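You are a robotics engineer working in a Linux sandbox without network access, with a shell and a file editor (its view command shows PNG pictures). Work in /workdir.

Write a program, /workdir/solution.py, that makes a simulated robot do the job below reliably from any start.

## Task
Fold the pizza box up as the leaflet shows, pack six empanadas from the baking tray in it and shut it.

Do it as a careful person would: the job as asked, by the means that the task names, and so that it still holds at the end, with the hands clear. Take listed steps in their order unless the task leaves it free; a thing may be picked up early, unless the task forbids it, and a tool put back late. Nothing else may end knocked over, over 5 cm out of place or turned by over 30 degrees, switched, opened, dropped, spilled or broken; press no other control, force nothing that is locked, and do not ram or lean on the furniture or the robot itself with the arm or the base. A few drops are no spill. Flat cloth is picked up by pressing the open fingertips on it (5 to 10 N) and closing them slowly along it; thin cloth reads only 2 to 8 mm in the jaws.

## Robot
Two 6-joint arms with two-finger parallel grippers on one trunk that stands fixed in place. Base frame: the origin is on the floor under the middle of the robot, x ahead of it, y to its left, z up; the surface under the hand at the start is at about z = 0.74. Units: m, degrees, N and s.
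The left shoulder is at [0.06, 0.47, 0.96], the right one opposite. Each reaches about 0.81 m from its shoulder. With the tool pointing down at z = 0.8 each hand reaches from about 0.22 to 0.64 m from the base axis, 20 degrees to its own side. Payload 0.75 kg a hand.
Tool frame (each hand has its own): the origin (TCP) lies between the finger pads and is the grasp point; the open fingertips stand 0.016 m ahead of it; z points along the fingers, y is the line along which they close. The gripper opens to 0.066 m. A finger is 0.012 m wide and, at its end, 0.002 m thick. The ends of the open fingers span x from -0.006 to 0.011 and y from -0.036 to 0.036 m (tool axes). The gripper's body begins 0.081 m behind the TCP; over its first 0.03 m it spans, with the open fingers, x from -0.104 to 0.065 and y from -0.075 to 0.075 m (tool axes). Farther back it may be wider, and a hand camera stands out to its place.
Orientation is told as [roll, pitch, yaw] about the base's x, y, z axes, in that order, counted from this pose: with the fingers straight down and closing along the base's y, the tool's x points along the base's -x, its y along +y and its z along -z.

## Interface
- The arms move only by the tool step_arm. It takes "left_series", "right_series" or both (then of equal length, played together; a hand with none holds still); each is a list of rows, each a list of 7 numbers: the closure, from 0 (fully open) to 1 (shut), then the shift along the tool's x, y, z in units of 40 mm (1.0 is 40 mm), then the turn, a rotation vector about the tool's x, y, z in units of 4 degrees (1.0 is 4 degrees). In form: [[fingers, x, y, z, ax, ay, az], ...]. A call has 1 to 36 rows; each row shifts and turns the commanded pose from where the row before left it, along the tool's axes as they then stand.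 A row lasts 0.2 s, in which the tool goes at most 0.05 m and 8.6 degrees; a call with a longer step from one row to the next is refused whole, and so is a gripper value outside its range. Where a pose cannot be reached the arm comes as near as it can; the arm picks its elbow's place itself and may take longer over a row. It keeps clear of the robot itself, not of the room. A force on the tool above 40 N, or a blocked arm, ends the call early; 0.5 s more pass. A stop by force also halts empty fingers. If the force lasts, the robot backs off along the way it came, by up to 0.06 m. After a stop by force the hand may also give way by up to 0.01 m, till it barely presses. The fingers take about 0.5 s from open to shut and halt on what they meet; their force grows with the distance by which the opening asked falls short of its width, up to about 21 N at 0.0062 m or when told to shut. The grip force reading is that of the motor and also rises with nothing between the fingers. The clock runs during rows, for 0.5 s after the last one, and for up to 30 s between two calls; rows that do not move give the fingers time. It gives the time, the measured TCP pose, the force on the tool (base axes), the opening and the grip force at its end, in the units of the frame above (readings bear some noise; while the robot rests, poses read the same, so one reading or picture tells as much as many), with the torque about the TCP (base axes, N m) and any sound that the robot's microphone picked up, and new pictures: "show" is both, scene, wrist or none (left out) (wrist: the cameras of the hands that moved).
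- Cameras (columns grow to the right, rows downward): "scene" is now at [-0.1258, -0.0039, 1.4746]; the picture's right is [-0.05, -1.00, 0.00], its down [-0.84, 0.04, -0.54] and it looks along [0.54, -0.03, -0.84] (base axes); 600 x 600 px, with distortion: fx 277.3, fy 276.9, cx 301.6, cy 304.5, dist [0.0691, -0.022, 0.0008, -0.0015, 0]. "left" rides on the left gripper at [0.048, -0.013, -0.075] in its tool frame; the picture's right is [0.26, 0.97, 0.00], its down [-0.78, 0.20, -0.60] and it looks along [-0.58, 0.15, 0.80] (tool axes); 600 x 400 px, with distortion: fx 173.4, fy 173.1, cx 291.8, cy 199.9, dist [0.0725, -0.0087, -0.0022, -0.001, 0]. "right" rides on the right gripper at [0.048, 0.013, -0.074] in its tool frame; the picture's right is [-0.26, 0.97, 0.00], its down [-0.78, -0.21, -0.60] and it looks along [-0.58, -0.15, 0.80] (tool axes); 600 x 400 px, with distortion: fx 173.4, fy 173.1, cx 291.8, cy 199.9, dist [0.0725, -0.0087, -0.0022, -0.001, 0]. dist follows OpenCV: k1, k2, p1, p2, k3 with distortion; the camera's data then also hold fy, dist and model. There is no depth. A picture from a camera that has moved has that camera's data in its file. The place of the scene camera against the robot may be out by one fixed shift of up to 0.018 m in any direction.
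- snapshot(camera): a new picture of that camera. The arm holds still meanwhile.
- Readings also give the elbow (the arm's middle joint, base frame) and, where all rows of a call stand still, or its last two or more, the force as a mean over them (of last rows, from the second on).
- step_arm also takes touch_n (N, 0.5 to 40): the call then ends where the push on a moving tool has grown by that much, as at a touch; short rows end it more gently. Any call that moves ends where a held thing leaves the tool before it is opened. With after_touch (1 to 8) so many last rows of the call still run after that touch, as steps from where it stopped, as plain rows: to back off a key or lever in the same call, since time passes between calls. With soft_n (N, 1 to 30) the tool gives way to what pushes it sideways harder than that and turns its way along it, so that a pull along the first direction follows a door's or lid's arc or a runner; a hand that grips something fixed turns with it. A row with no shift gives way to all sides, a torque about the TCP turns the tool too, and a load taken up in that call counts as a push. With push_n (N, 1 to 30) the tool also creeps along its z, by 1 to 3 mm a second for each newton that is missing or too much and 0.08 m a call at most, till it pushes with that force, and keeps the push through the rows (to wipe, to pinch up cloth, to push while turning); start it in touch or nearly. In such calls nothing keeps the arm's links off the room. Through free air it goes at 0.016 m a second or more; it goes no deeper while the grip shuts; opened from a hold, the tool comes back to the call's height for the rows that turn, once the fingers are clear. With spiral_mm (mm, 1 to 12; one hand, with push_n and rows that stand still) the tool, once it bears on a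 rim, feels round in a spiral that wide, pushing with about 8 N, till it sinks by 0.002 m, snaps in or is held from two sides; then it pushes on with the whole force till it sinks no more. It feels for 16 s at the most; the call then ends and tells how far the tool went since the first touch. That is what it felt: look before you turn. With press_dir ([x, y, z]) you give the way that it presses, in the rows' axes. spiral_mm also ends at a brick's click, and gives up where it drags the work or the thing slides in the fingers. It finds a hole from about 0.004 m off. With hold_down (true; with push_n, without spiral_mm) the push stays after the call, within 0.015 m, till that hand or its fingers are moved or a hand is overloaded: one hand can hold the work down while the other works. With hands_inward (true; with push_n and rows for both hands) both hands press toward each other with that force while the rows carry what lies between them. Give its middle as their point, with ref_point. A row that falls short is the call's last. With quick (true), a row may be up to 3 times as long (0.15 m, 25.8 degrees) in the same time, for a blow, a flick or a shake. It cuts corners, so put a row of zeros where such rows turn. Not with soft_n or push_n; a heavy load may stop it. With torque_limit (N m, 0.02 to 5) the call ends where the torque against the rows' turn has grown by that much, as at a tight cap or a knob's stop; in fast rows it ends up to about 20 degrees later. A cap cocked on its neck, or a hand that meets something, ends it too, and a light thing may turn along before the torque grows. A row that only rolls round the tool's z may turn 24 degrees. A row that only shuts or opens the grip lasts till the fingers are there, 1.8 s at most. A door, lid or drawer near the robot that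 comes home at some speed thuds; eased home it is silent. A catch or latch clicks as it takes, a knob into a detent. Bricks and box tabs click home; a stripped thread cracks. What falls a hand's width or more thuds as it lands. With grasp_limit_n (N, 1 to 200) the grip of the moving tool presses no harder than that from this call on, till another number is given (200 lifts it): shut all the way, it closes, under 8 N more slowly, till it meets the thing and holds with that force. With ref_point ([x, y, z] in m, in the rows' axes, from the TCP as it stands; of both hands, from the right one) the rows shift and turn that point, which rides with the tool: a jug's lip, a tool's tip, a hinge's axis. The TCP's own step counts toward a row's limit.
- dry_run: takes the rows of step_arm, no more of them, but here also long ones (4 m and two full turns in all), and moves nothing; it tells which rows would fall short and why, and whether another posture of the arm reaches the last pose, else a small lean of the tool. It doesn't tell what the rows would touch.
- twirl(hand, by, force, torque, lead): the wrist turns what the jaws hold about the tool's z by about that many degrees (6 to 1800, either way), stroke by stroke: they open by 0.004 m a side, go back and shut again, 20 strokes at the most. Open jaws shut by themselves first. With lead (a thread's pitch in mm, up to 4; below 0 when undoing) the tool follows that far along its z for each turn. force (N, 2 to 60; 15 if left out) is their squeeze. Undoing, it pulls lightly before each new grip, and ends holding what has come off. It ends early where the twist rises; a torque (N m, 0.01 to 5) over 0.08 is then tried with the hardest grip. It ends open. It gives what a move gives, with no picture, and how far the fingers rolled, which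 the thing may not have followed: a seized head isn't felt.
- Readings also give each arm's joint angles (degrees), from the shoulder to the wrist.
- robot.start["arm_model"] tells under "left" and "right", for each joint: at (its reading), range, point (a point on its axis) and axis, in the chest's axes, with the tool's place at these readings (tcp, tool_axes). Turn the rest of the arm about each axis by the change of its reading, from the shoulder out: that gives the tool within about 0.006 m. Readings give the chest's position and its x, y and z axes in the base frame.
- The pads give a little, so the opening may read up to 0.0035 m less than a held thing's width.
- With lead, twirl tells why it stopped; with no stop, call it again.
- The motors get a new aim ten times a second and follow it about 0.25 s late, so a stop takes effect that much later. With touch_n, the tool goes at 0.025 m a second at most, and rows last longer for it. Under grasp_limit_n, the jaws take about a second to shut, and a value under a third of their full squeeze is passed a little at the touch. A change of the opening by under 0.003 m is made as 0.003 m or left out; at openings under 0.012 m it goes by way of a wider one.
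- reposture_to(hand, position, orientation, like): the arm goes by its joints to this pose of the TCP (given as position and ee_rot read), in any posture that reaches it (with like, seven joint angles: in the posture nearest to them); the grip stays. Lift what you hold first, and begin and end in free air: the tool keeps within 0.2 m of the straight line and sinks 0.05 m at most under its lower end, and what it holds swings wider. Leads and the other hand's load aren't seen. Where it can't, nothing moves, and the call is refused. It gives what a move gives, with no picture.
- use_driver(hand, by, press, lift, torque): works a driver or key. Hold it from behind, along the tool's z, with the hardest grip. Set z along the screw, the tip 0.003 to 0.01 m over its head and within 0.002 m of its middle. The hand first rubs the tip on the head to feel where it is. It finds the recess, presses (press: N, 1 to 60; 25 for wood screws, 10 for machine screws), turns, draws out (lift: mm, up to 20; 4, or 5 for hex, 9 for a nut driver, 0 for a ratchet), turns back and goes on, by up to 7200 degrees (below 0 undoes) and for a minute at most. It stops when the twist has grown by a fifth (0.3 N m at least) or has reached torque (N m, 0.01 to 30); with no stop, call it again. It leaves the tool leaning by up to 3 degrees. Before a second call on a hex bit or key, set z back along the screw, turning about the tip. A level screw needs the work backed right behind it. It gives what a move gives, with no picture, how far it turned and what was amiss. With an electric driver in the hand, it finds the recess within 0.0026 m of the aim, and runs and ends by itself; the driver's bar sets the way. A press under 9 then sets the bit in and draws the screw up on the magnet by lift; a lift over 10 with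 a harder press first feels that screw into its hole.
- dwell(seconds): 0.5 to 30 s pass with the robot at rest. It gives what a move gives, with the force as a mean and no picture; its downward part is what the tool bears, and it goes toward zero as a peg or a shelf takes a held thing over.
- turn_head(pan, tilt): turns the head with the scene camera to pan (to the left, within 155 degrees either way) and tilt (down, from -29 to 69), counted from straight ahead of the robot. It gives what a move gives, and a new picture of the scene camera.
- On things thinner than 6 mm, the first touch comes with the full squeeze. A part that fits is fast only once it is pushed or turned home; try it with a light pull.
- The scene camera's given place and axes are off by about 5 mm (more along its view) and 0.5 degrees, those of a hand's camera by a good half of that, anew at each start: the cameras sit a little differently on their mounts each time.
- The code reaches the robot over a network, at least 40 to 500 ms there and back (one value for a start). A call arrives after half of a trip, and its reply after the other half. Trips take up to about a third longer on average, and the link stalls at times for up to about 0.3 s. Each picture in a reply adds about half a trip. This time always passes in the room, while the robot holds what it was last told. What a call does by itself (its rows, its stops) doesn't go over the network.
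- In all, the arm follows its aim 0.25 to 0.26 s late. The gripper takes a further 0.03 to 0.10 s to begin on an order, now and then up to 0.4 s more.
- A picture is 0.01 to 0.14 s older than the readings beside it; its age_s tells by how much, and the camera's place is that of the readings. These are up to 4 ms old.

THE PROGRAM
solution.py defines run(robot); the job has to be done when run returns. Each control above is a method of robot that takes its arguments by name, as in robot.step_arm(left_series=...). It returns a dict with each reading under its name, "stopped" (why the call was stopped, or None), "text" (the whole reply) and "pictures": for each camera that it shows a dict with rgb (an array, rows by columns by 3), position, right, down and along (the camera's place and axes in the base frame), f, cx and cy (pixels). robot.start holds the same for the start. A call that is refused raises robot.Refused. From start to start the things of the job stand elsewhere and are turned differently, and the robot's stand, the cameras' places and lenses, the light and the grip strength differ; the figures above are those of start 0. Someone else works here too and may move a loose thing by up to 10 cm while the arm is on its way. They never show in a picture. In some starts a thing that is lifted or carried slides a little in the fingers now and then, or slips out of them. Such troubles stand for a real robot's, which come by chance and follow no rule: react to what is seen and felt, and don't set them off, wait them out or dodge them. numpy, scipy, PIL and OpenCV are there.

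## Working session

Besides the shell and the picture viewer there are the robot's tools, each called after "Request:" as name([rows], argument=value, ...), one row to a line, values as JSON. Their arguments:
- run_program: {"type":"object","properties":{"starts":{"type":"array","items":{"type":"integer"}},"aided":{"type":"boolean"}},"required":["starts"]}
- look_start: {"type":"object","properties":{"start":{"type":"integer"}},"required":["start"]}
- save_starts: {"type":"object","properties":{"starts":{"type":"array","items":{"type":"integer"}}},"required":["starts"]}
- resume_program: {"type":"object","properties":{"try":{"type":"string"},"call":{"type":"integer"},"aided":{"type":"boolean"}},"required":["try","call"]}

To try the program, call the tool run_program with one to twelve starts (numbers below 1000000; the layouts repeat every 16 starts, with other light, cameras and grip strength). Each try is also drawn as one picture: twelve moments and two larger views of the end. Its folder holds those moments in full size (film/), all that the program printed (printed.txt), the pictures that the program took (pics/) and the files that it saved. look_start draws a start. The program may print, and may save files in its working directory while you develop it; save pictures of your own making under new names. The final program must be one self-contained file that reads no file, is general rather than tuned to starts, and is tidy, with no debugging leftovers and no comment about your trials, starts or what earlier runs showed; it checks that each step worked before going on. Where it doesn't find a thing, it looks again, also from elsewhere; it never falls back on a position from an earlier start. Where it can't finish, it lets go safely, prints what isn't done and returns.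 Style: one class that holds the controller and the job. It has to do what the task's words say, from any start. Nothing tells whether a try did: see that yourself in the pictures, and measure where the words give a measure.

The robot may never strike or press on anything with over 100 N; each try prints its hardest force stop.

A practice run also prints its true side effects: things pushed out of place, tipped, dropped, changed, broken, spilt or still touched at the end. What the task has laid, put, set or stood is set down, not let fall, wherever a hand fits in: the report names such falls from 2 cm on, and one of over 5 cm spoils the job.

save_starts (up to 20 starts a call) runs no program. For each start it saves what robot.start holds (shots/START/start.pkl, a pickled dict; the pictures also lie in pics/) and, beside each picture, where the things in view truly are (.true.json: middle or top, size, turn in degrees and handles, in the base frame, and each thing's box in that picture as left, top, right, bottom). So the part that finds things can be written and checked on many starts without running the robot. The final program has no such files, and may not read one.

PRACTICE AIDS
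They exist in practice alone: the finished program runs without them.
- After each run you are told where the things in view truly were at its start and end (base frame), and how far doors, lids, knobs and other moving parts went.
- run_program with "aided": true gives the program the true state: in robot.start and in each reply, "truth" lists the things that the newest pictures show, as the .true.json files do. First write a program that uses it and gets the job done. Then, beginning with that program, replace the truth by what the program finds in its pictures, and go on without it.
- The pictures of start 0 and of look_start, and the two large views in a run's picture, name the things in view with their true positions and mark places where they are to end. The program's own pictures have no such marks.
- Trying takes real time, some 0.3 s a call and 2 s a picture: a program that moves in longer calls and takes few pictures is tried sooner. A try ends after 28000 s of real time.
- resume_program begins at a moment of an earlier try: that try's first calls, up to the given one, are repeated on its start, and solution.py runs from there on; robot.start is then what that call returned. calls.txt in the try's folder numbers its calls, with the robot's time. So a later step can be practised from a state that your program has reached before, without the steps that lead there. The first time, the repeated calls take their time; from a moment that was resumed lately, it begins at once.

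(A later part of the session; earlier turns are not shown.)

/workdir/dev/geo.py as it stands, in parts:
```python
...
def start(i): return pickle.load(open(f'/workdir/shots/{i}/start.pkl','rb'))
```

View /workdir/pics/a.png

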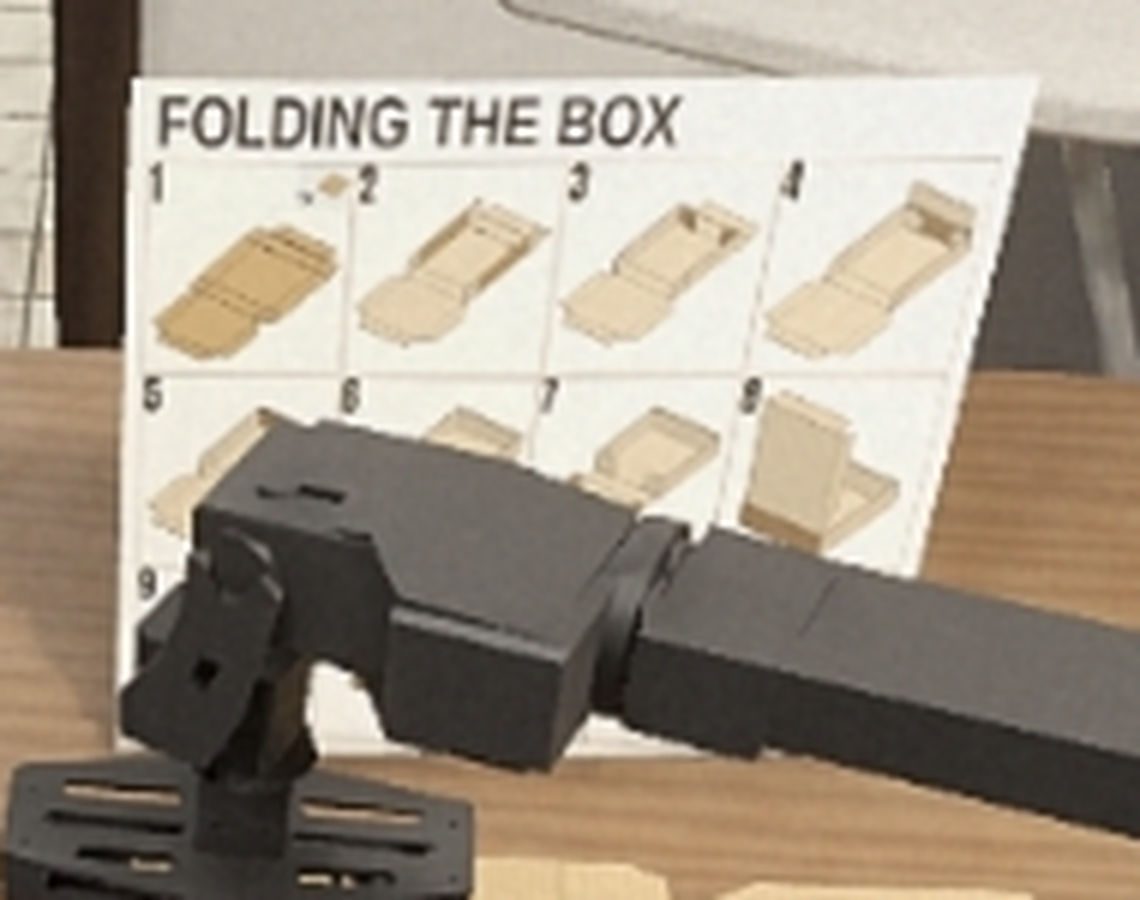

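```bash
cd /workdir; cat > solution.py <<'E'
import numpy as np
from scipy.spatial.transform import Rotation as Rot
R0=np.diag([-1.,1,-1])
def toR(e): return Rot.from_euler('xyz',e,degrees=True).as_matrix()@R0
def run(robot):
    print([m for m in dir(robot) if not m.startswith('_')])
    print({k:v for k,v in robot.start.items() if k=='truth'})
    for y in (-0.05,-0.18,-0.31):
        for x,z in ((0.60,0.90),(0.58,0.82)):
            try:
                r=robot.reposture_to(hand='right',position=[x,y,z],orientation=[0,-45,0])
                print(r['text'])
                robot.snapshot(camera='right')
            except robot.Refused as e: print('ref',e)
    r=robot.reposture_to(hand='right',position=[0.35,-0.6,1.0],orientation=[0,0,0])
    r=robot.reposture_to(hand='left',position=[0.35,0.6,1.0],orientation=[0,0,0])
    r=robot.turn_head(pan=-10,tilt=50)
    print(r['text'])
    for x,y in ((0.33,-0.45),(0.33,-0.25),(0.33,0.0),(0.45,0.0),(0.45,-0.25),(0.45,-0.45)):
        r=robot.reposture_to(hand='right',position=[x,y,0.88],orientation=[0,20,0])
        print(r['right_position'],r['right_ee_rot'])
        robot.snapshot(camera='right')
    r=robot.reposture_to(hand='right',position=[0.4,-0.2,0.9],orientation=[0,0,0])
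    print(r['right_position'],r['right_ee_rot'])
    for k in range(3):
        r=robot.step_arm(right_series=[[0,0,0,0,0,0,0]]*2)
        print('zero',r['time'],r['right_position'],r['right_ee_rot'],r['right_wrist_force'])
    for k in range(5):
        r=robot.step_arm(right_series=[[0,0,0,0.05,0,0,0]])
        print('down2',r['time'],r['right_position'],r['right_ee_rot'],r['right_wrist_force'])
    for k in range(5):
        r=robot.step_arm(right_series=[[0,0,0,-0.05,0,0,0]])
        print('up2',r['time'],r['right_position'],r['right_ee_rot'],r['right_wrist_force'])
    for k in range(5):
        r=robot.step_arm(right_series=[[0,0,0.25,0,0,0,0]])
        print('y10',r['time'],r['right_position'],r['right_ee_rot'],r['right_wrist_force'])
    for k in range(5):
        r=robot.step_arm(right_series=[[0,0,-0.25,0,0,0,0]])
        print('y-10',r['time'],r['right_position'],r['right_ee_rot'],r['right_wrist_force'])
    r=robot.step_arm(right_series=[[1,0,0,0,0,0,0]],show='both')
    print(r['text'])
    print(r.keys())
E
```

```text
(no output)
```

Request:
run_program(starts=[0], aided=true)

```text
start 0: the program crashed; ended at 28 s after 22 calls; force stops 0; side effects: none; picture: runs/003_start0/film.png
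truly, at the start (base frame, m): pizza box middle [0.43, -0.1, 0.741], turned -180.0 degrees; empanada middle [0.49, 0.329, 0.757], turned -161.0 degrees; pizza box inside top [0.43, -0.102, 0.743], turned -180.0 degrees; empanada middle [0.427, 0.233, 0.757], turned 10.0 degrees; empanada middle [0.407, 0.307, 0.757], turned 21.0 degrees; empanada middle [0.51, 0.255, 0.757], turned 18.0 degrees; empanada middle [0.593, 0.277, 0.757], turned -168.0 degrees; empanada middle [0.574, 0.351, 0.757], turned 8.0 degrees; pizza box right side middle [0.299, -0.1, 0.741], turned to 0.0 degrees (shut 90.0, open 0.0); baking tray middle [0.5, 0.292, 0.746], turned -75.0 degrees; pizza box right front ear middle [0.299, 0.037, 0.741], turned to -0.0 degrees (shut 90.0, open 0.0); pizza box front wall middle [0.43, 0.036, 0.741], turned to -0.0 degrees (shut 90.0, open 0.0); pizza box wall top middle [0.43, 0.064, 0.741], turned to 0.0 degrees (shut 90.0, open 0.0); pizza box inner wall middle [0.43, 0.091, 0.741], turned to 0.0 degrees (shut 90.0, open 0.0); pizza box right back ear middle [0.299, -0.236, 0.741], turned to 0.0 degrees (shut 90.0, open 0.0); pizza box back wall middle [0.43, -0.237, 0.741], turned to -0.0 degrees (shut 90.0, open 0.0)
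truly, at the end (base frame, m): pizza box middle [0.43, -0.1, 0.741], turned -180.0 degrees; empanada middle [0.49, 0.329, 0.757], turned -161.0 degrees; pizza box inside top [0.43, -0.102, 0.743], turned -180.0 degrees; empanada middle [0.427, 0.233, 0.757], turned 10.0 degrees; empanada middle [0.407, 0.307, 0.757], turned 21.0 degrees; empanada middle [0.51, 0.255, 0.757], turned 18.0 degrees; empanada middle [0.593, 0.277, 0.757], turned -168.0 degrees; empanada middle [0.574, 0.351, 0.757], turned 8.0 degrees; pizza box right front ear middle [0.299, 0.037, 0.741], turned to -0.0 degrees (shut 90.0, open 0.0); pizza box right side middle [0.299, -0.1, 0.741], turned to 0.0 degrees (shut 90.0, open 0.0); pizza box front wall middle [0.43, 0.036, 0.741], turned to -0.0 degrees (shut 90.0, open 0.0); pizza box wall top middle [0.43, 0.064, 0.741], turned to 0.0 degrees (shut 90.0, open 0.0); pizza box inner wall middle [0.43, 0.091, 0.741], turned to 0.0 degrees (shut 90.0, open 0.0); pizza box left front ear middle [0.561, 0.037, 0.741], turned to -0.0 degrees (shut 90.0, open 0.0); pizza box right back ear middle [0.299, -0.236, 0.741], turned to 0.0 degrees (shut 90.0, open 0.0); pizza box left side middle [0.561, -0.1, 0.741], turned to 0.0 degrees (shut 90.0, open 0.0)
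truly, parts that move: pizza box right side turns from 90 (shut) to 0 (open) degrees: 0 at the start, 0 to 0 on the way, 0 at the end; pizza box right front ear turns from 90 (shut) to 0 (open) degrees: -0 at the start, -0 to -0 on the way, -0 at the end; pizza box front wall turns from 90 (shut) to 0 (open) degrees: -0 at the start, -0 to -0 on the way, -0 at the end; pizza box wall top turns from 90 (shut) to 0 (open) degrees: 0 at the start, 0 to 0 on the way, 0 at the end; pizza box inner wall turns from 90 (shut) to 0 (open) degrees: 0 at the start, 0 to 0 on the way, 0 at the end; pizza box right back ear turns from 90 (shut) to 0 (open) degrees: 0 at the start, 0 to 0 on the way, 0 at the end; pizza box back wall turns from 90 (shut) to 0 (open) degrees: -0 at the start, -0 to -0 on the way, -0 at the end; pizza box left side turns from 90 (shut) to 0 (open) degrees: 0 at the start, 0 to 0 on the way, 0 at the end
orce: [9.4, 4.3, -4.6]
right_torque: [-0.05, 0.06, -0.12]
right_opening: 0.066
right_grip_force: 0.1
right_joint angles: [21.7, 26.7, 0.0, 98.5, -48.4, 20.9, 62.8]
right_elbow: [0.2351, -0.3999, 1.2011]
chest position: [-0.0001, -0.0, 0.9599]
chest axes: [[1.0, 0.0, 0.0], [0.0, 1.0, 0.0], [0.0, 0.0, 1.0]]
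head pan, tilt: [-2.8, 57.4]
time: 12.7
left_position: [0.3644, 0.3078, 0.9947]
left_ee_rot: [0.5, 0.9, -0.1]
left_wrist_force: [-0.5, 0.2, 0.7]
left_torque: [0.02, -0.04, 0.05]
left_opening: 0.066
left_grip_force: 0.1
left_joint angles: [28.1, -0.6, 0.0, 103.4, 0.0, 78.3, 27.9]
left_elbow: [0.11, 0.4438, 1.2608]
right_position: [0.5795, -0.3131, 0.8155]
right_ee_rot: [-0.3, -44.6, -0.3]
right_wrist_force: [1.5, 0.3, 3.1]
right_torque: [-0.1, -0.02, -0.05]
right_opening: 0.066
right_grip_force: 0.1
right_joint angles: [22.7, 32.4, 0.0, 105.7, -90.7, 16.2, 107.5]
right_elbow: [0.255, -0.3889, 1.1811]
chest position: [-0.0001, -0.0, 0.9599]
chest axes: [[1.0, 0.0, 0.0], [0.0, 1.0, 0.0], [0.0, 0.0, 1.0]]
head pan, tilt: [-2.8, 57.4]
time: 19.9
left_position: [0.3505, 0.5984, 0.9931]
left_ee_rot: [-0.6, 1.2, 0.0]
left_wrist_force: [8.0, 2.5, 1.9]
left_torque: [-0.06, 0.11, 0.16]
left_opening: 0.066
left_grip_force: 0.0
left_joint angles: [-23.9, -5.4, 0.0, 109.2, 0.0, 77.6, -23.9]
left_elbow: [0.088, 0.4829, 1.2639]
right_position: [0.3508, -0.5987, 0.9935]
right_ee_rot: [0.4, 1.2, 0.1]
right_wrist_force: [6.3, -1.4, -0.7]
right_torque: [-0.07, -0.09, -0.08]
right_opening: 0.066
right_grip_force: 0.1
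right_joint angles: [-23.8, -5.4, 0.0, 109.2, -0.1, 77.5, -24.0]
right_elbow: [0.0881, -0.4819, 1.2639]
chest position: [-0.0001, -0.0, 0.9599]
chest axes: [[1.0, 0.0, 0.0], [0.0, 1.0, 0.0], [0.0, 0.0, 1.0]]
head pan, tilt: [-10.0, 50.1]
[0.3304, -0.451, 0.8795] [0.3, 20.1, 0.3]
[0.326, -0.254, 0.8744] [-0.8, 20.5, -0.1]
[0.3286, -0.0044, 0.8697] [-1.0, 20.5, -0.4]
Traceback (most recent call last):
  File "solution.py", line 20, in run
    r=robot.reposture_to(hand='right',position=[x,y,0.88],orientation=[0,20,0])
Refused: it found no way there; nothing moved
```

```bash
cd /workdir/runs/003_start0; ls . pics film; head -c 3500 printed.txt; cat calls.txt | cut -c1-200 | head -30; python3 -c "
from PIL import Image
import glob
fs=sorted(glob.glob('pics/*right.png'));print(fs)
ims=[Image.open(f).rotate(180) for f in fs[:7]]
W=Image.new('RGB',(1800,1200))
for i,im in enumerate(ims): W.paste(im,((i%3)*600,(i//3)*400))
W.save('/workdir/pics/a.png')"
```

```text
.:
calls.txt
film
film.png
pics
printed.txt
solution.py

film:
00_0s.png
01_6s.png
02_6s.png
03_13s.png
04_13s.png
05_18s.png
06_18s.png
07_20s.png
08_20s.png
09_27s.png
10_27s.png
11_28s.png

pics:
000_left.json
000_left.png
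000_right.json
000_right.png
000_scene.json
000_scene.png
002_right.json
002_right.png
004_right.json
004_right.png
007_right.json
007_right.png
009_right.json
009_right.png
011_right.json
011_right.png
014_right.json
014_right.png
018_scene.json
018_scene.png
020_right.json
020_right.png
022_right.json
022_right.png
025_right.json
025_right.png
['Refused', 'start']
{'truth': [{'name': 'pizza box', 'centre': [0.43, -0.1, 0.741], 'size': [0.213, 0.223, 0.003], 'yaw': -180.0, 'tilt': 0, 'foot_top_z': [0.74, 0.743]}, {'name': 'empanada', 'centre': [0.49, 0.329, 0.757], 'size': [0.069, 0.038, 0.027], 'yaw': -161.0, 'tilt': 0, 'foot_top_z': [0.744, 0.771]}, {'name': 'pizza box inside', 'top': [0.43, -0.102, 0.743], 'size': [0.186, 0.186], 'yaw': -180.0}, {'name': 'empanada', 'centre': [0.427, 0.233, 0.757], 'size': [0.069, 0.038, 0.027], 'yaw': 10.0, 'tilt': 0, 'foot_top_z': [0.744, 0.771]}, {'name': 'empanada', 'centre': [0.407, 0.307, 0.757], 'size': [0.069, 0.038, 0.026], 'yaw': 21.0, 'tilt': 0, 'foot_top_z': [0.744, 0.77]}, {'name': 'empanada', 'centre': [0.51, 0.255, 0.757], 'size': [0.069, 0.038, 0.027], 'yaw': 18.0, 'tilt': 0, 'foot_top_z': [0.744, 0.771]}, {'name': 'empanada', 'centre': [0.593, 0.277, 0.757], 'size': [0.069, 0.038, 0.027], 'yaw': -168.0, 'tilt': 0, 'foot_top_z': [0.744, 0.771]}, {'name': 'empanada', 'centre': [0.574, 0.351, 0.757], 'size': [0.069, 0.038, 0.026], 'yaw': 8.0, 'tilt': 0, 'foot_top_z': [0.744, 0.77]}, {'name': 'pizza box right side', 'centre': [0.299, -0.1, 0.741], 'moves': 'turns', 'axis': [0.0, 1.0, 0.0], 'pivot': [0.324, -0.1, 0.741], 'now': 0.0, 'shut_open': [90.0, 0.0]}, {'name': 'baking tray', 'centre': [0.5, 0.292, 0.746], 'size': [0.17, 0.27, 0.012], 'yaw': -75.0, 'tilt': 0, 'foot_top_z': [0.74, 0.752]}, {'name': 'pizza box right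 front ear', 'centre': [0.299, 0.037, 0.741], 'handles': [[0.303, 0.06, 0.741]], 'moves': 'turns', 'axis': [1.0, 0.0, 0.0], 'pivot': [0.298, 0.008, 0.741], 'now': -0.0, 'shut_open': [90.0, 0.0]}, {'name': 'pizza box front wall', 'centre': [0.43, 0.036, 0.741], 'moves': 'turns', 'axis': [1.0, 0.0, 0.0], 'pivot': [0.43, 0.011, 0.741], 'now': -0.0, 'shut_open': [90.0, 0.0]}, {'name': 'pizza box wall top', 'centre': [0.43, 0.064, 0.741], 'moves': 'turns', 'axis': [1.0, 0.0, 0.0], 'pivot': [0.43, 0.06, 0.741], 'now': 0.0, 'shut_open': [90.0, 0.0]}, {'name': 'pizza box inner wall', 'centre': [0.43, 0.091, 0.741], 'handles': [[0.43, 0.107, 0.741]], 'moves': 'turns', 'axis': [1.0, 0.0, 0.0], 'pivot': [0.43, 0.067, 0.741], 'now': 0.0, 'shut_open': [90.0, 0.0]}, {'name': 'pizza box right back ear', 'centre': [0.299, -0.236, 0.741], 'handles': [[0.303, -0.257, 0.741]], 'moves': 'turns', 'axis': [-1.0, 0.0, 0.0], 'pivot': [0.298, -0.209, 0.741], 'now': 0.0, 'shut_open': [90.0, 0.0]}, {'name': 'pizza box back wall', 'centre': [0.43, -0.237, 0.741], 'moves': 'turns', 'axis': [-1.0, 0.0, 0.0], 'pivot': [0.43, -0.212, 0.741], 'now': -0.0, 'shut_open': [90.0, 0.0]}]}
time: 1.8
left_position: [0.3644, 0.3078, 0.9948]
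left_ee_rot: [0.5, 0.9, -0.1]
left_wrist_force: [-0.5, -0.2, 0.1]
left_torque: [0.06, 0.04, 0.02]
left_opening: 0.066
left_grip_force: 0.0
left_joint angles: [28.1, -0.6, 0.0, 103.4, 0.0, 78.4, 27.9]
left_elbow: [0.11, 0.4438, 1.2608]
right_position: [0.595, -0.0518, 0.8841]
right_ee_rot: [-1.7, -43.2, 1.0]
right_wrist_force: [-13.9, -14.8, 1.0]
right_torque: [-0.01, 0.16, -0.1]
right_opening: 0.066
right_grip_force: 0.1
right_joint angles: [46.7, 56.7, 0.0, 41.9, -38.0, 55.9, 61.0]
right_elbow: [0.255, -0.264, 1.0751]
chest position: [-0.0001, -0.0, 0.9599]
chest axes: [[1.0, 0.0, 0.0], [0.0, 1.0, 0.0], [0.0, 0.0, 1.0]]
head pan, tilt: [-2.8, 57.4]
time: 3.8
left_position: [0.3644, 0.3078, 0.9947]
left_ee_rot: [0.5, 0.9, -0.1]
left_wrist_force: [-0.3, 0.3, -0.2]
left_torque: [0.06, 0.01, 0.03]
left_opening: 0.066
lef1 1.8 s reposture_to
2 2.2 s snapshot
3 3.8 s reposture_to
4 4.3 s snapshot
5 6.0 s reposture_to
6 6.5 s snapshot
7 8.2 s reposture_to
8 8.5 s snapshot
9 10.2 s reposture_to
10 10.6 s snapshot
11 12.7 s reposture_to
12 13.1 s snapshot
13 16.3 s reposture_to
14 18.4 s reposture_to
15 19.9 s turn_head
16 21.8 s reposture_to
17 22.2 s snapshot
18 24.1 s reposture_to
19 24.6 s snapshot
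20 27.2 s reposture_to
21 27.6 s snapshot
['pics/000_right.png', 'pics/002_right.png', 'pics/004_right.png', 'pics/007_right.png', 'pics/009_right.png', 'pics/011_right.png', 'pics/014_right.png', 'pics/020_right.png', 'pics/022_right.png', 'pics/025_right.png']
```

View /workdir/pics/a.png

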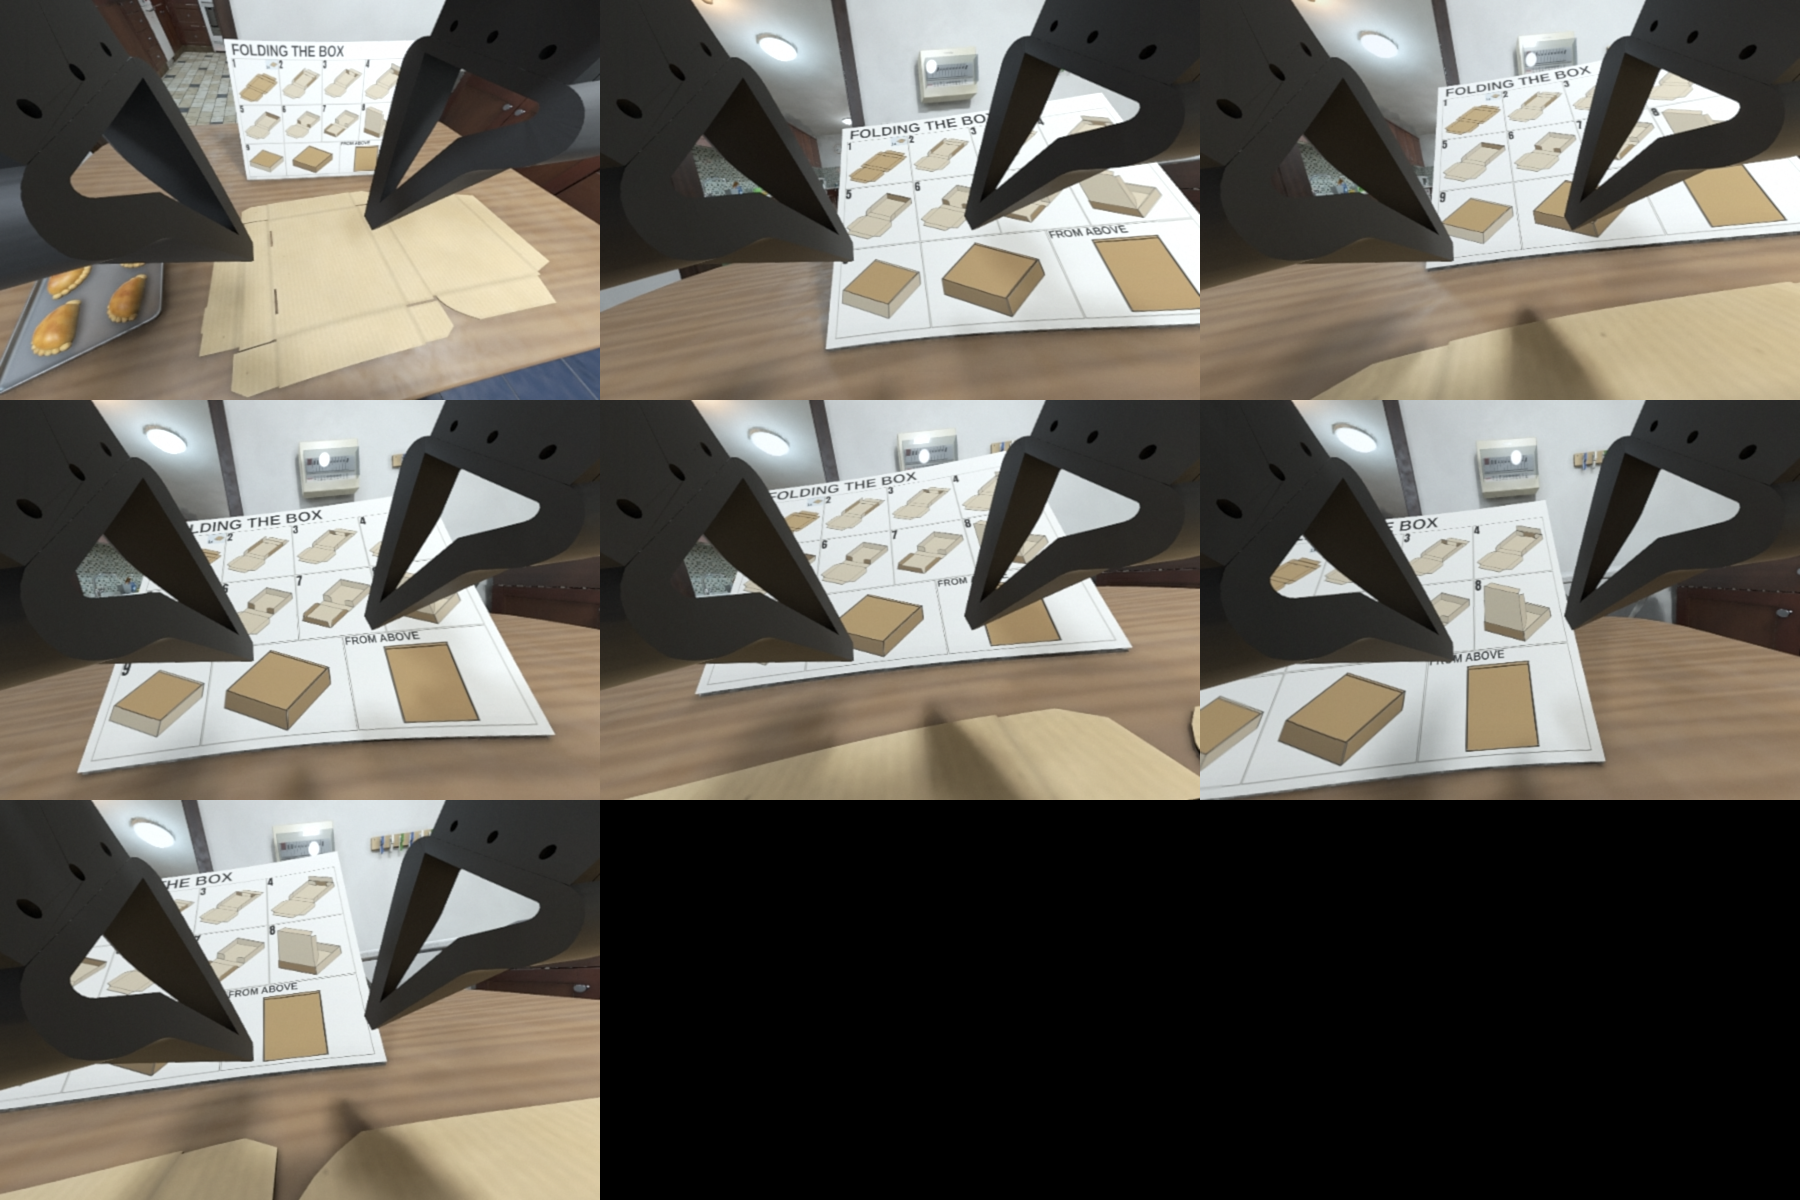

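```bash
cd /workdir; cat > solution.py <<'E'
import numpy as np
def run(robot):
    def rp(h,p,o,snap=True):
        try:
            r=robot.reposture_to(hand=h,position=p,orientation=o)
            print(p,o,r[h+'_position'],r[h+'_ee_rot'],r[h+'_joint angles'])
            if snap: robot.snapshot(camera=h)
        except robot.Refused as e: print('ref',p,o,e)
    rp('left',[0.35,0.6,1.0],[0,0,0],0)
    for y in (-0.04,-0.14,-0.24,-0.34):
        rp('right',[0.70,y,0.99],[0,-35,0])
    for y in (-0.34,-0.24,-0.14,-0.04):
        rp('right',[0.665,y,0.91],[0,-35,0])
    rp('right',[0.4,-0.2,0.95],[0,0,0],0)
    for x,y in ((0.33,-0.5),(0.33,-0.3),(0.33,0.0),(0.48,0.0),(0.50,-0.3),(0.50,-0.5)):
        rp('right',[x,y,0.85],[0,10,0])
    rp('right',[0.4,-0.2,0.9],[0,0,0],0)
    def st(tag,rows,**k):
        r=robot.step_arm(right_series=rows,**k)
        print(tag,r['time'],r['right_position'],r['right_ee_rot'],r['right_wrist_force'],r['right_opening'])
        return r
    for k in range(3): st('zero',[[0,0,0,0,0,0,0]]*2)
    for k in range(5): st('down2',[[0,0,0,0.05,0,0,0]])
    for k in range(5): st('up2',[[0,0,0,-0.05,0,0,0]])
    for k in range(5): st('y10',[[0,0,0.25,0,0,0,0]])
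    for k in range(5): st('y-10',[[0,0,-0.25,0,0,0,0]])
    for k in range(5): st('x10',[[0,0.25,0,0,0,0,0]])
    for k in range(5): st('x-10',[[0,-0.25,0,0,0,0,0]])
    r=st('shut',[[1,0,0,0,0,0,0]],show='both')
    print(r.keys())
    rp('right',[0.35,-0.6,1.0],[0,0,0],0)
    robot.turn_head(pan=-10,tilt=50)
E
```

```text
(no output)
```

Request:
run_program(starts=[0])

```text
start 0: the program ran to its end; ended at 75 s after 63 calls; force stops 0; side effects: none; picture: runs/004_start0/film.png
truly, at the start (base frame, m): pizza box middle [0.43, -0.1, 0.741], turned -180.0 degrees; empanada middle [0.49, 0.329, 0.757], turned -161.0 degrees; pizza box inside top [0.43, -0.102, 0.743], turned -180.0 degrees; empanada middle [0.427, 0.233, 0.757], turned 10.0 degrees; empanada middle [0.407, 0.307, 0.757], turned 21.0 degrees; empanada middle [0.51, 0.255, 0.757], turned 18.0 degrees; empanada middle [0.593, 0.277, 0.757], turned -168.0 degrees; empanada middle [0.574, 0.351, 0.757], turned 8.0 degrees; pizza box right side middle [0.299, -0.1, 0.741], turned to 0.0 degrees (shut 90.0, open 0.0); baking tray middle [0.5, 0.292, 0.746], turned -75.0 degrees; pizza box right front ear middle [0.299, 0.037, 0.741], turned to -0.0 degrees (shut 90.0, open 0.0); pizza box front wall middle [0.43, 0.036, 0.741], turned to -0.0 degrees (shut 90.0, open 0.0); pizza box wall top middle [0.43, 0.064, 0.741], turned to 0.0 degrees (shut 90.0, open 0.0); pizza box inner wall middle [0.43, 0.091, 0.741], turned to 0.0 degrees (shut 90.0, open 0.0); pizza box right back ear middle [0.299, -0.236, 0.741], turned to 0.0 degrees (shut 90.0, open 0.0); pizza box back wall middle [0.43, -0.237, 0.741], turned to -0.0 degrees (shut 90.0, open 0.0)
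truly, at the end (base frame, m): pizza box middle [0.43, -0.1, 0.741], turned -180.0 degrees; empanada middle [0.49, 0.329, 0.757], turned -161.0 degrees; pizza box inside top [0.43, -0.102, 0.743], turned -180.0 degrees; empanada middle [0.427, 0.233, 0.757], turned 10.0 degrees; empanada middle [0.407, 0.307, 0.757], turned 21.0 degrees; empanada middle [0.51, 0.255, 0.757], turned 18.0 degrees; empanada middle [0.593, 0.277, 0.757], turned -168.0 degrees; empanada middle [0.574, 0.351, 0.757], turned 8.0 degrees; pizza box lid flap middle [0.43, -0.494, 0.741], turned to 0.0 degrees (shut 90.0, open 0.0); pizza box right lid wing middle [0.309, -0.371, 0.741], turned to 0.0 degrees (shut 90.0, open 0.0); pizza box lid middle [0.43, -0.368, 0.741], turned to 0.0 degrees (shut 90.0, open 0.0); pizza box left lid wing middle [0.551, -0.371, 0.741], turned to 0.0 degrees (shut 90.0, open 0.0); baking tray middle [0.5, 0.292, 0.746], turned -75.0 degrees; pizza box right back ear middle [0.299, -0.236, 0.741], turned to 0.0 degrees (shut 90.0, open 0.0)
truly, parts that move: pizza box right side turns from 90 (shut) to 0 (open) degrees: 0 at the start, 0 to 0 on the way, 0 at the end; pizza box right front ear turns from 90 (shut) to 0 (open) degrees: -0 at the start, -0 to -0 on the way, -0 at the end; pizza box front wall turns from 90 (shut) to 0 (open) degrees: -0 at the start, -0 to -0 on the way, -0 at the end; pizza box wall top turns from 90 (shut) to 0 (open) degrees: 0 at the start, 0 to 0 on the way, 0 at the end; pizza box inner wall turns from 90 (shut) to 0 (open) degrees: 0 at the start, 0 to 0 on the way, 0 at the end; pizza box right back ear turns from 90 (shut) to 0 (open) degrees: 0 at the start, 0 to 0 on the way, 0 at the end; pizza box back wall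 turns from 90 (shut) to 0 (open) degrees: -0 at the start, -0 to -0 on the way, -0 at the end; pizza box left side turns from 90 (shut) to 0 (open) degrees: 0 at the start, 0 to 0 on the way, 0 at the end
] 0.066
up2 43.5 [0.3978, -0.2012, 0.8844] [-0.8, 1.0, 0.1] [2.7, 2.8, -0.6] 0.066
up2 44.6 [0.3964, -0.2022, 0.8844] [-1.1, 1.5, 0.1] [0.6, 1.3, -2.0] 0.066
up2 45.7 [0.3956, -0.2033, 0.8845] [-1.3, 1.7, 0.1] [0.2, 0.5, -4.2] 0.066
up2 46.9 [0.3951, -0.2037, 0.8848] [-1.4, 1.9, 0.1] [-1.7, -1.0, -4.3] 0.066
y10 47.9 [0.3971, -0.1956, 0.8919] [-0.8, 1.1, 0.2] [-8.1, -6.3, -1.1] 0.066
y10 49.0 [0.3966, -0.185, 0.8923] [-0.9, 1.1, 0.3] [-7.3, -8.0, -1.0] 0.066
y10 50.1 [0.3969, -0.1752, 0.8918] [-0.9, 1.1, 0.2] [-7.0, -8.3, -0.6] 0.066
y10 51.2 [0.3962, -0.1653, 0.8923] [-0.9, 1.1, 0.1] [-8.1, -7.8, -1.1] 0.066
y10 52.4 [0.3968, -0.155, 0.8916] [-0.9, 1.0, 0.1] [-7.8, -8.0, -1.2] 0.066
y-10 53.5 [0.3956, -0.159, 0.8866] [-1.2, 1.4, 0.0] [9.0, 8.5, -1.7] 0.066
y-10 54.5 [0.3965, -0.1696, 0.8865] [-1.2, 1.5, -0.1] [9.3, 9.0, -2.1] 0.066
y-10 55.7 [0.3969, -0.1792, 0.8869] [-1.2, 1.5, -0.1] [8.6, 8.4, -1.5] 0.066
y-10 56.8 [0.3966, -0.1896, 0.8867] [-1.2, 1.5, 0.0] [9.1, 7.5, -1.6] 0.066
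y-10 57.9 [0.3973, -0.2004, 0.8863] [-1.1, 1.5, -0.1] [9.9, 8.0, -1.3] 0.066
x10 59.1 [0.39, -0.2047, 0.8873] [-1.1, 1.5, -0.1] [9.0, 6.5, -1.3] 0.066
x10 60.1 [0.3804, -0.2031, 0.8883] [-1.1, 1.4, 0.1] [9.2, 6.5, -1.1] 0.066
x10 61.2 [0.37, -0.2041, 0.8887] [-1.1, 1.4, 0.0] [9.2, 7.5, -1.3] 0.066
x10 62.4 [0.3594, -0.2023, 0.8899] [-1.1, 1.4, 0.1] [8.1, 7.5, -1.4] 0.066
x10 63.5 [0.3502, -0.2026, 0.8899] [-1.1, 1.3, 0.0] [8.2, 6.5, -1.0] 0.066
x-10 64.6 [0.3552, -0.2021, 0.8938] [-0.8, 1.0, 0.0] [-7.6, -5.8, -0.9] 0.066
x-10 65.7 [0.3654, -0.2011, 0.8938] [-0.8, 1.0, 0.0] [-7.7, -5.8, -0.6] 0.066
x-10 66.7 [0.3752, -0.2018, 0.893] [-0.8, 1.0, -0.1] [-8.3, -6.2, -0.6] 0.066
x-10 67.8 [0.3845, -0.2015, 0.8925] [-0.8, 1.0, 0.0] [-7.8, -5.4, -0.8] 0.066
x-10 68.9 [0.3937, -0.2019, 0.893] [-0.8, 1.1, -0.1] [-8.7, -6.4, -0.8] 0.066
shut 70.4 [0.394, -0.2017, 0.8928] [-0.8, 1.1, -0.1] [-6.9, -4.2, 0.4] 0.0
dict_keys(['stopped', 'text', 'time', 'left_position', 'left_ee_rot', 'left_wrist_force', 'left_mean force', 'left_torque', 'left_opening', 'left_grip_force', 'left_joint angles', 'left_elbow', 'right_position', 'right_ee_rot', 'right_wrist_force', 'right_mean force', 'right_torque', 'right_opening', 'right_grip_force', 'right_joint angles', 'right_elbow', "right joints allow a turn about the tool's z of", 'chest position', 'chest axes', 'head pan, tilt', 'pictures'])
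[0.35, -0.6, 1.0] [0, 0, 0] [0.3513, -0.5992, 0.9931] [0.5, 1.0, -0.2] [-23.9, -5.3, 0.0, 109.1, 0.0, 77.4, -23.8]
```

```bash
cd /workdir/runs/004_start0; head -28 printed.txt; python3 -c "
from PIL import Image
import glob
fs=sorted(glob.glob('pics/*right.png'));print(fs)
ims=[Image.open(f).rotate(180) for f in fs[1:]]
W=Image.new('RGB',(1800,1200))
for i,im in enumerate(ims[:8]): W.paste(im,((i%3)*600,(i//3)*400))
W.save('/workdir/pics/a.png')
W=Image.new('RGB',(1800,1200))
for i,im in enumerate(ims[8:]): W.paste(im,((i%3)*600,(i//3)*400))
W.save('/workdir/pics/b.png')
"
```

```text
[0.35, 0.6, 1.0] [0, 0, 0] [0.3506, 0.5985, 0.993] [-0.6, 1.2, 0.0] [-23.9, -5.4, 0.0, 109.2, 0.0, 77.6, -23.9]
ref [0.7, -0.04, 0.99] [0, -35, 0] it found no way there; nothing moved
ref [0.7, -0.14, 0.99] [0, -35, 0] it found no way there; nothing moved
[0.7, -0.24, 0.99] [0, -35, 0] [0.7011, -0.2463, 0.9682] [-0.4, -33.0, -0.8] [23.0, 58.6, 0.0, 17.9, -13.7, 73.5, 24.3]
[0.7, -0.34, 0.99] [0, -35, 0] [0.6977, -0.3397, 0.9593] [-0.8, -31.9, 0.2] [14.0, 43.2, 0.0, 48.5, -9.4, 57.8, 16.8]
[0.665, -0.34, 0.91] [0, -35, 0] [0.6622, -0.3428, 0.8859] [-0.9, -32.5, 0.2] [14.7, 37.9, 0.0, 72.9, -13.9, 38.7, 23.2]
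[0.665, -0.24, 0.91] [0, -35, 0] [0.6581, -0.2374, 0.895] [-0.6, -33.3, 1.0] [25.5, 43.7, 0.0, 60.5, -19.0, 46.8, 34.1]
[0.665, -0.14, 0.91] [0, -35, 0] [0.6613, -0.1417, 0.8941] [-1.3, -33.2, 1.1] [33.9, 62.3, 0.0, 25.0, -20.2, 66.0, 37.0]
ref [0.665, -0.04, 0.91] [0, -35, 0] it found no way there; nothing moved
[0.4, -0.2, 0.95] [0, 0, 0] [0.4013, -0.2026, 0.9372] [-1.1, 1.1, -0.1] [38.2, 18.6, 0.0, 88.5, -0.1, 74.4, 38.2]
[0.33, -0.5, 0.85] [0, 10, 0] [0.3281, -0.4982, 0.8449] [0.1, 11.1, 0.0] [-5.3, 6.6, 0.0, 127.9, -1.1, 56.6, -4.6]
[0.33, -0.3, 0.85] [0, 10, 0] [0.3253, -0.3042, 0.8455] [-0.5, 10.8, 0.2] [29.0, 12.2, 0.0, 119.3, 5.5, 58.3, 25.3]
[0.33, 0.0, 0.85] [0, 10, 0] [0.3279, -0.0053, 0.8392] [-1.1, 10.6, -0.2] [56.9, 49.8, 0.0, 54.2, 8.4, 82.8, 55.5]
ref [0.48, 0.0, 0.85] [0, 10, 0] it found no way there; nothing moved
[0.5, -0.3, 0.85] [0, 10, 0] [0.4965, -0.3022, 0.8337] [-0.8, 11.8, -0.5] [19.7, 39.0, 0.0, 76.0, 3.3, 76.5, 18.9]
[0.5, -0.5, 0.85] [0, 10, 0] [0.4962, -0.5006, 0.8359] [0.0, 11.8, -0.4] [-3.7, 33.6, 0.0, 85.3, -0.7, 72.8, -3.1]
[0.4, -0.2, 0.9] [0, 0, 0] [0.3978, -0.201, 0.8872] [-1.3, 1.5, 0.2] [38.5, 22.1, 0.0, 93.3, -0.1, 66.6, 38.3]
zero 33.0 [0.3973, -0.2011, 0.8876] [-1.2, 1.6, 0.1] [8.6, 6.8, -1.9] 0.066
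zero 34.4 [0.3973, -0.2012, 0.8876] [-1.2, 1.6, 0.1] [8.0, 7.3, -1.5] 0.066
zero 35.7 [0.3972, -0.2013, 0.8876] [-1.2, 1.6, 0.1] [9.0, 7.8, -1.1] 0.066
down2 36.8 [0.3977, -0.2009, 0.8872] [-1.0, 1.4, 0.1] [7.8, 7.0, 0.3] 0.066
down2 37.9 [0.3977, -0.2011, 0.8862] [-0.9, 1.3, 0.1] [7.1, 5.6, 0.0] 0.066
down2 39.1 [0.3979, -0.2009, 0.8857] [-0.8, 1.1, 0.1] [4.6, 5.2, 1.4] 0.066
down2 40.2 [0.3986, -0.2006, 0.8856] [-0.7, 1.0, 0.1] [4.9, 4.2, 2.4] 0.066
down2 41.3 [0.3986, -0.2002, 0.8847] [-0.6, 0.8, 0.1] [3.1, 2.9, 2.8] 0.066
up2 42.4 [0.3986, -0.2003, 0.8845] [-0.6, 0.8, 0.1] [3.7, 4.1, 1.2] 0.066
up2 43.5 [0.3978, -0.2012, 0.8844] [-0.8, 1.0, 0.1] [2.7, 2.8, -0.6] 0.066
up2 44.6 [0.3964, -0.2022, 0.8844] [-1.1, 1.5, 0.1] [0.6, 1.3, -2.0] 0.066
['pics/000_right.png', 'pics/005_right.png', 'pics/008_right.png', 'pics/010_right.png', 'pics/012_right.png', 'pics/015_right.png', 'pics/020_right.png', 'pics/022_right.png', 'pics/025_right.png', 'pics/028_right.png', 'pics/030_right.png', 'pics/073_right.png']
```

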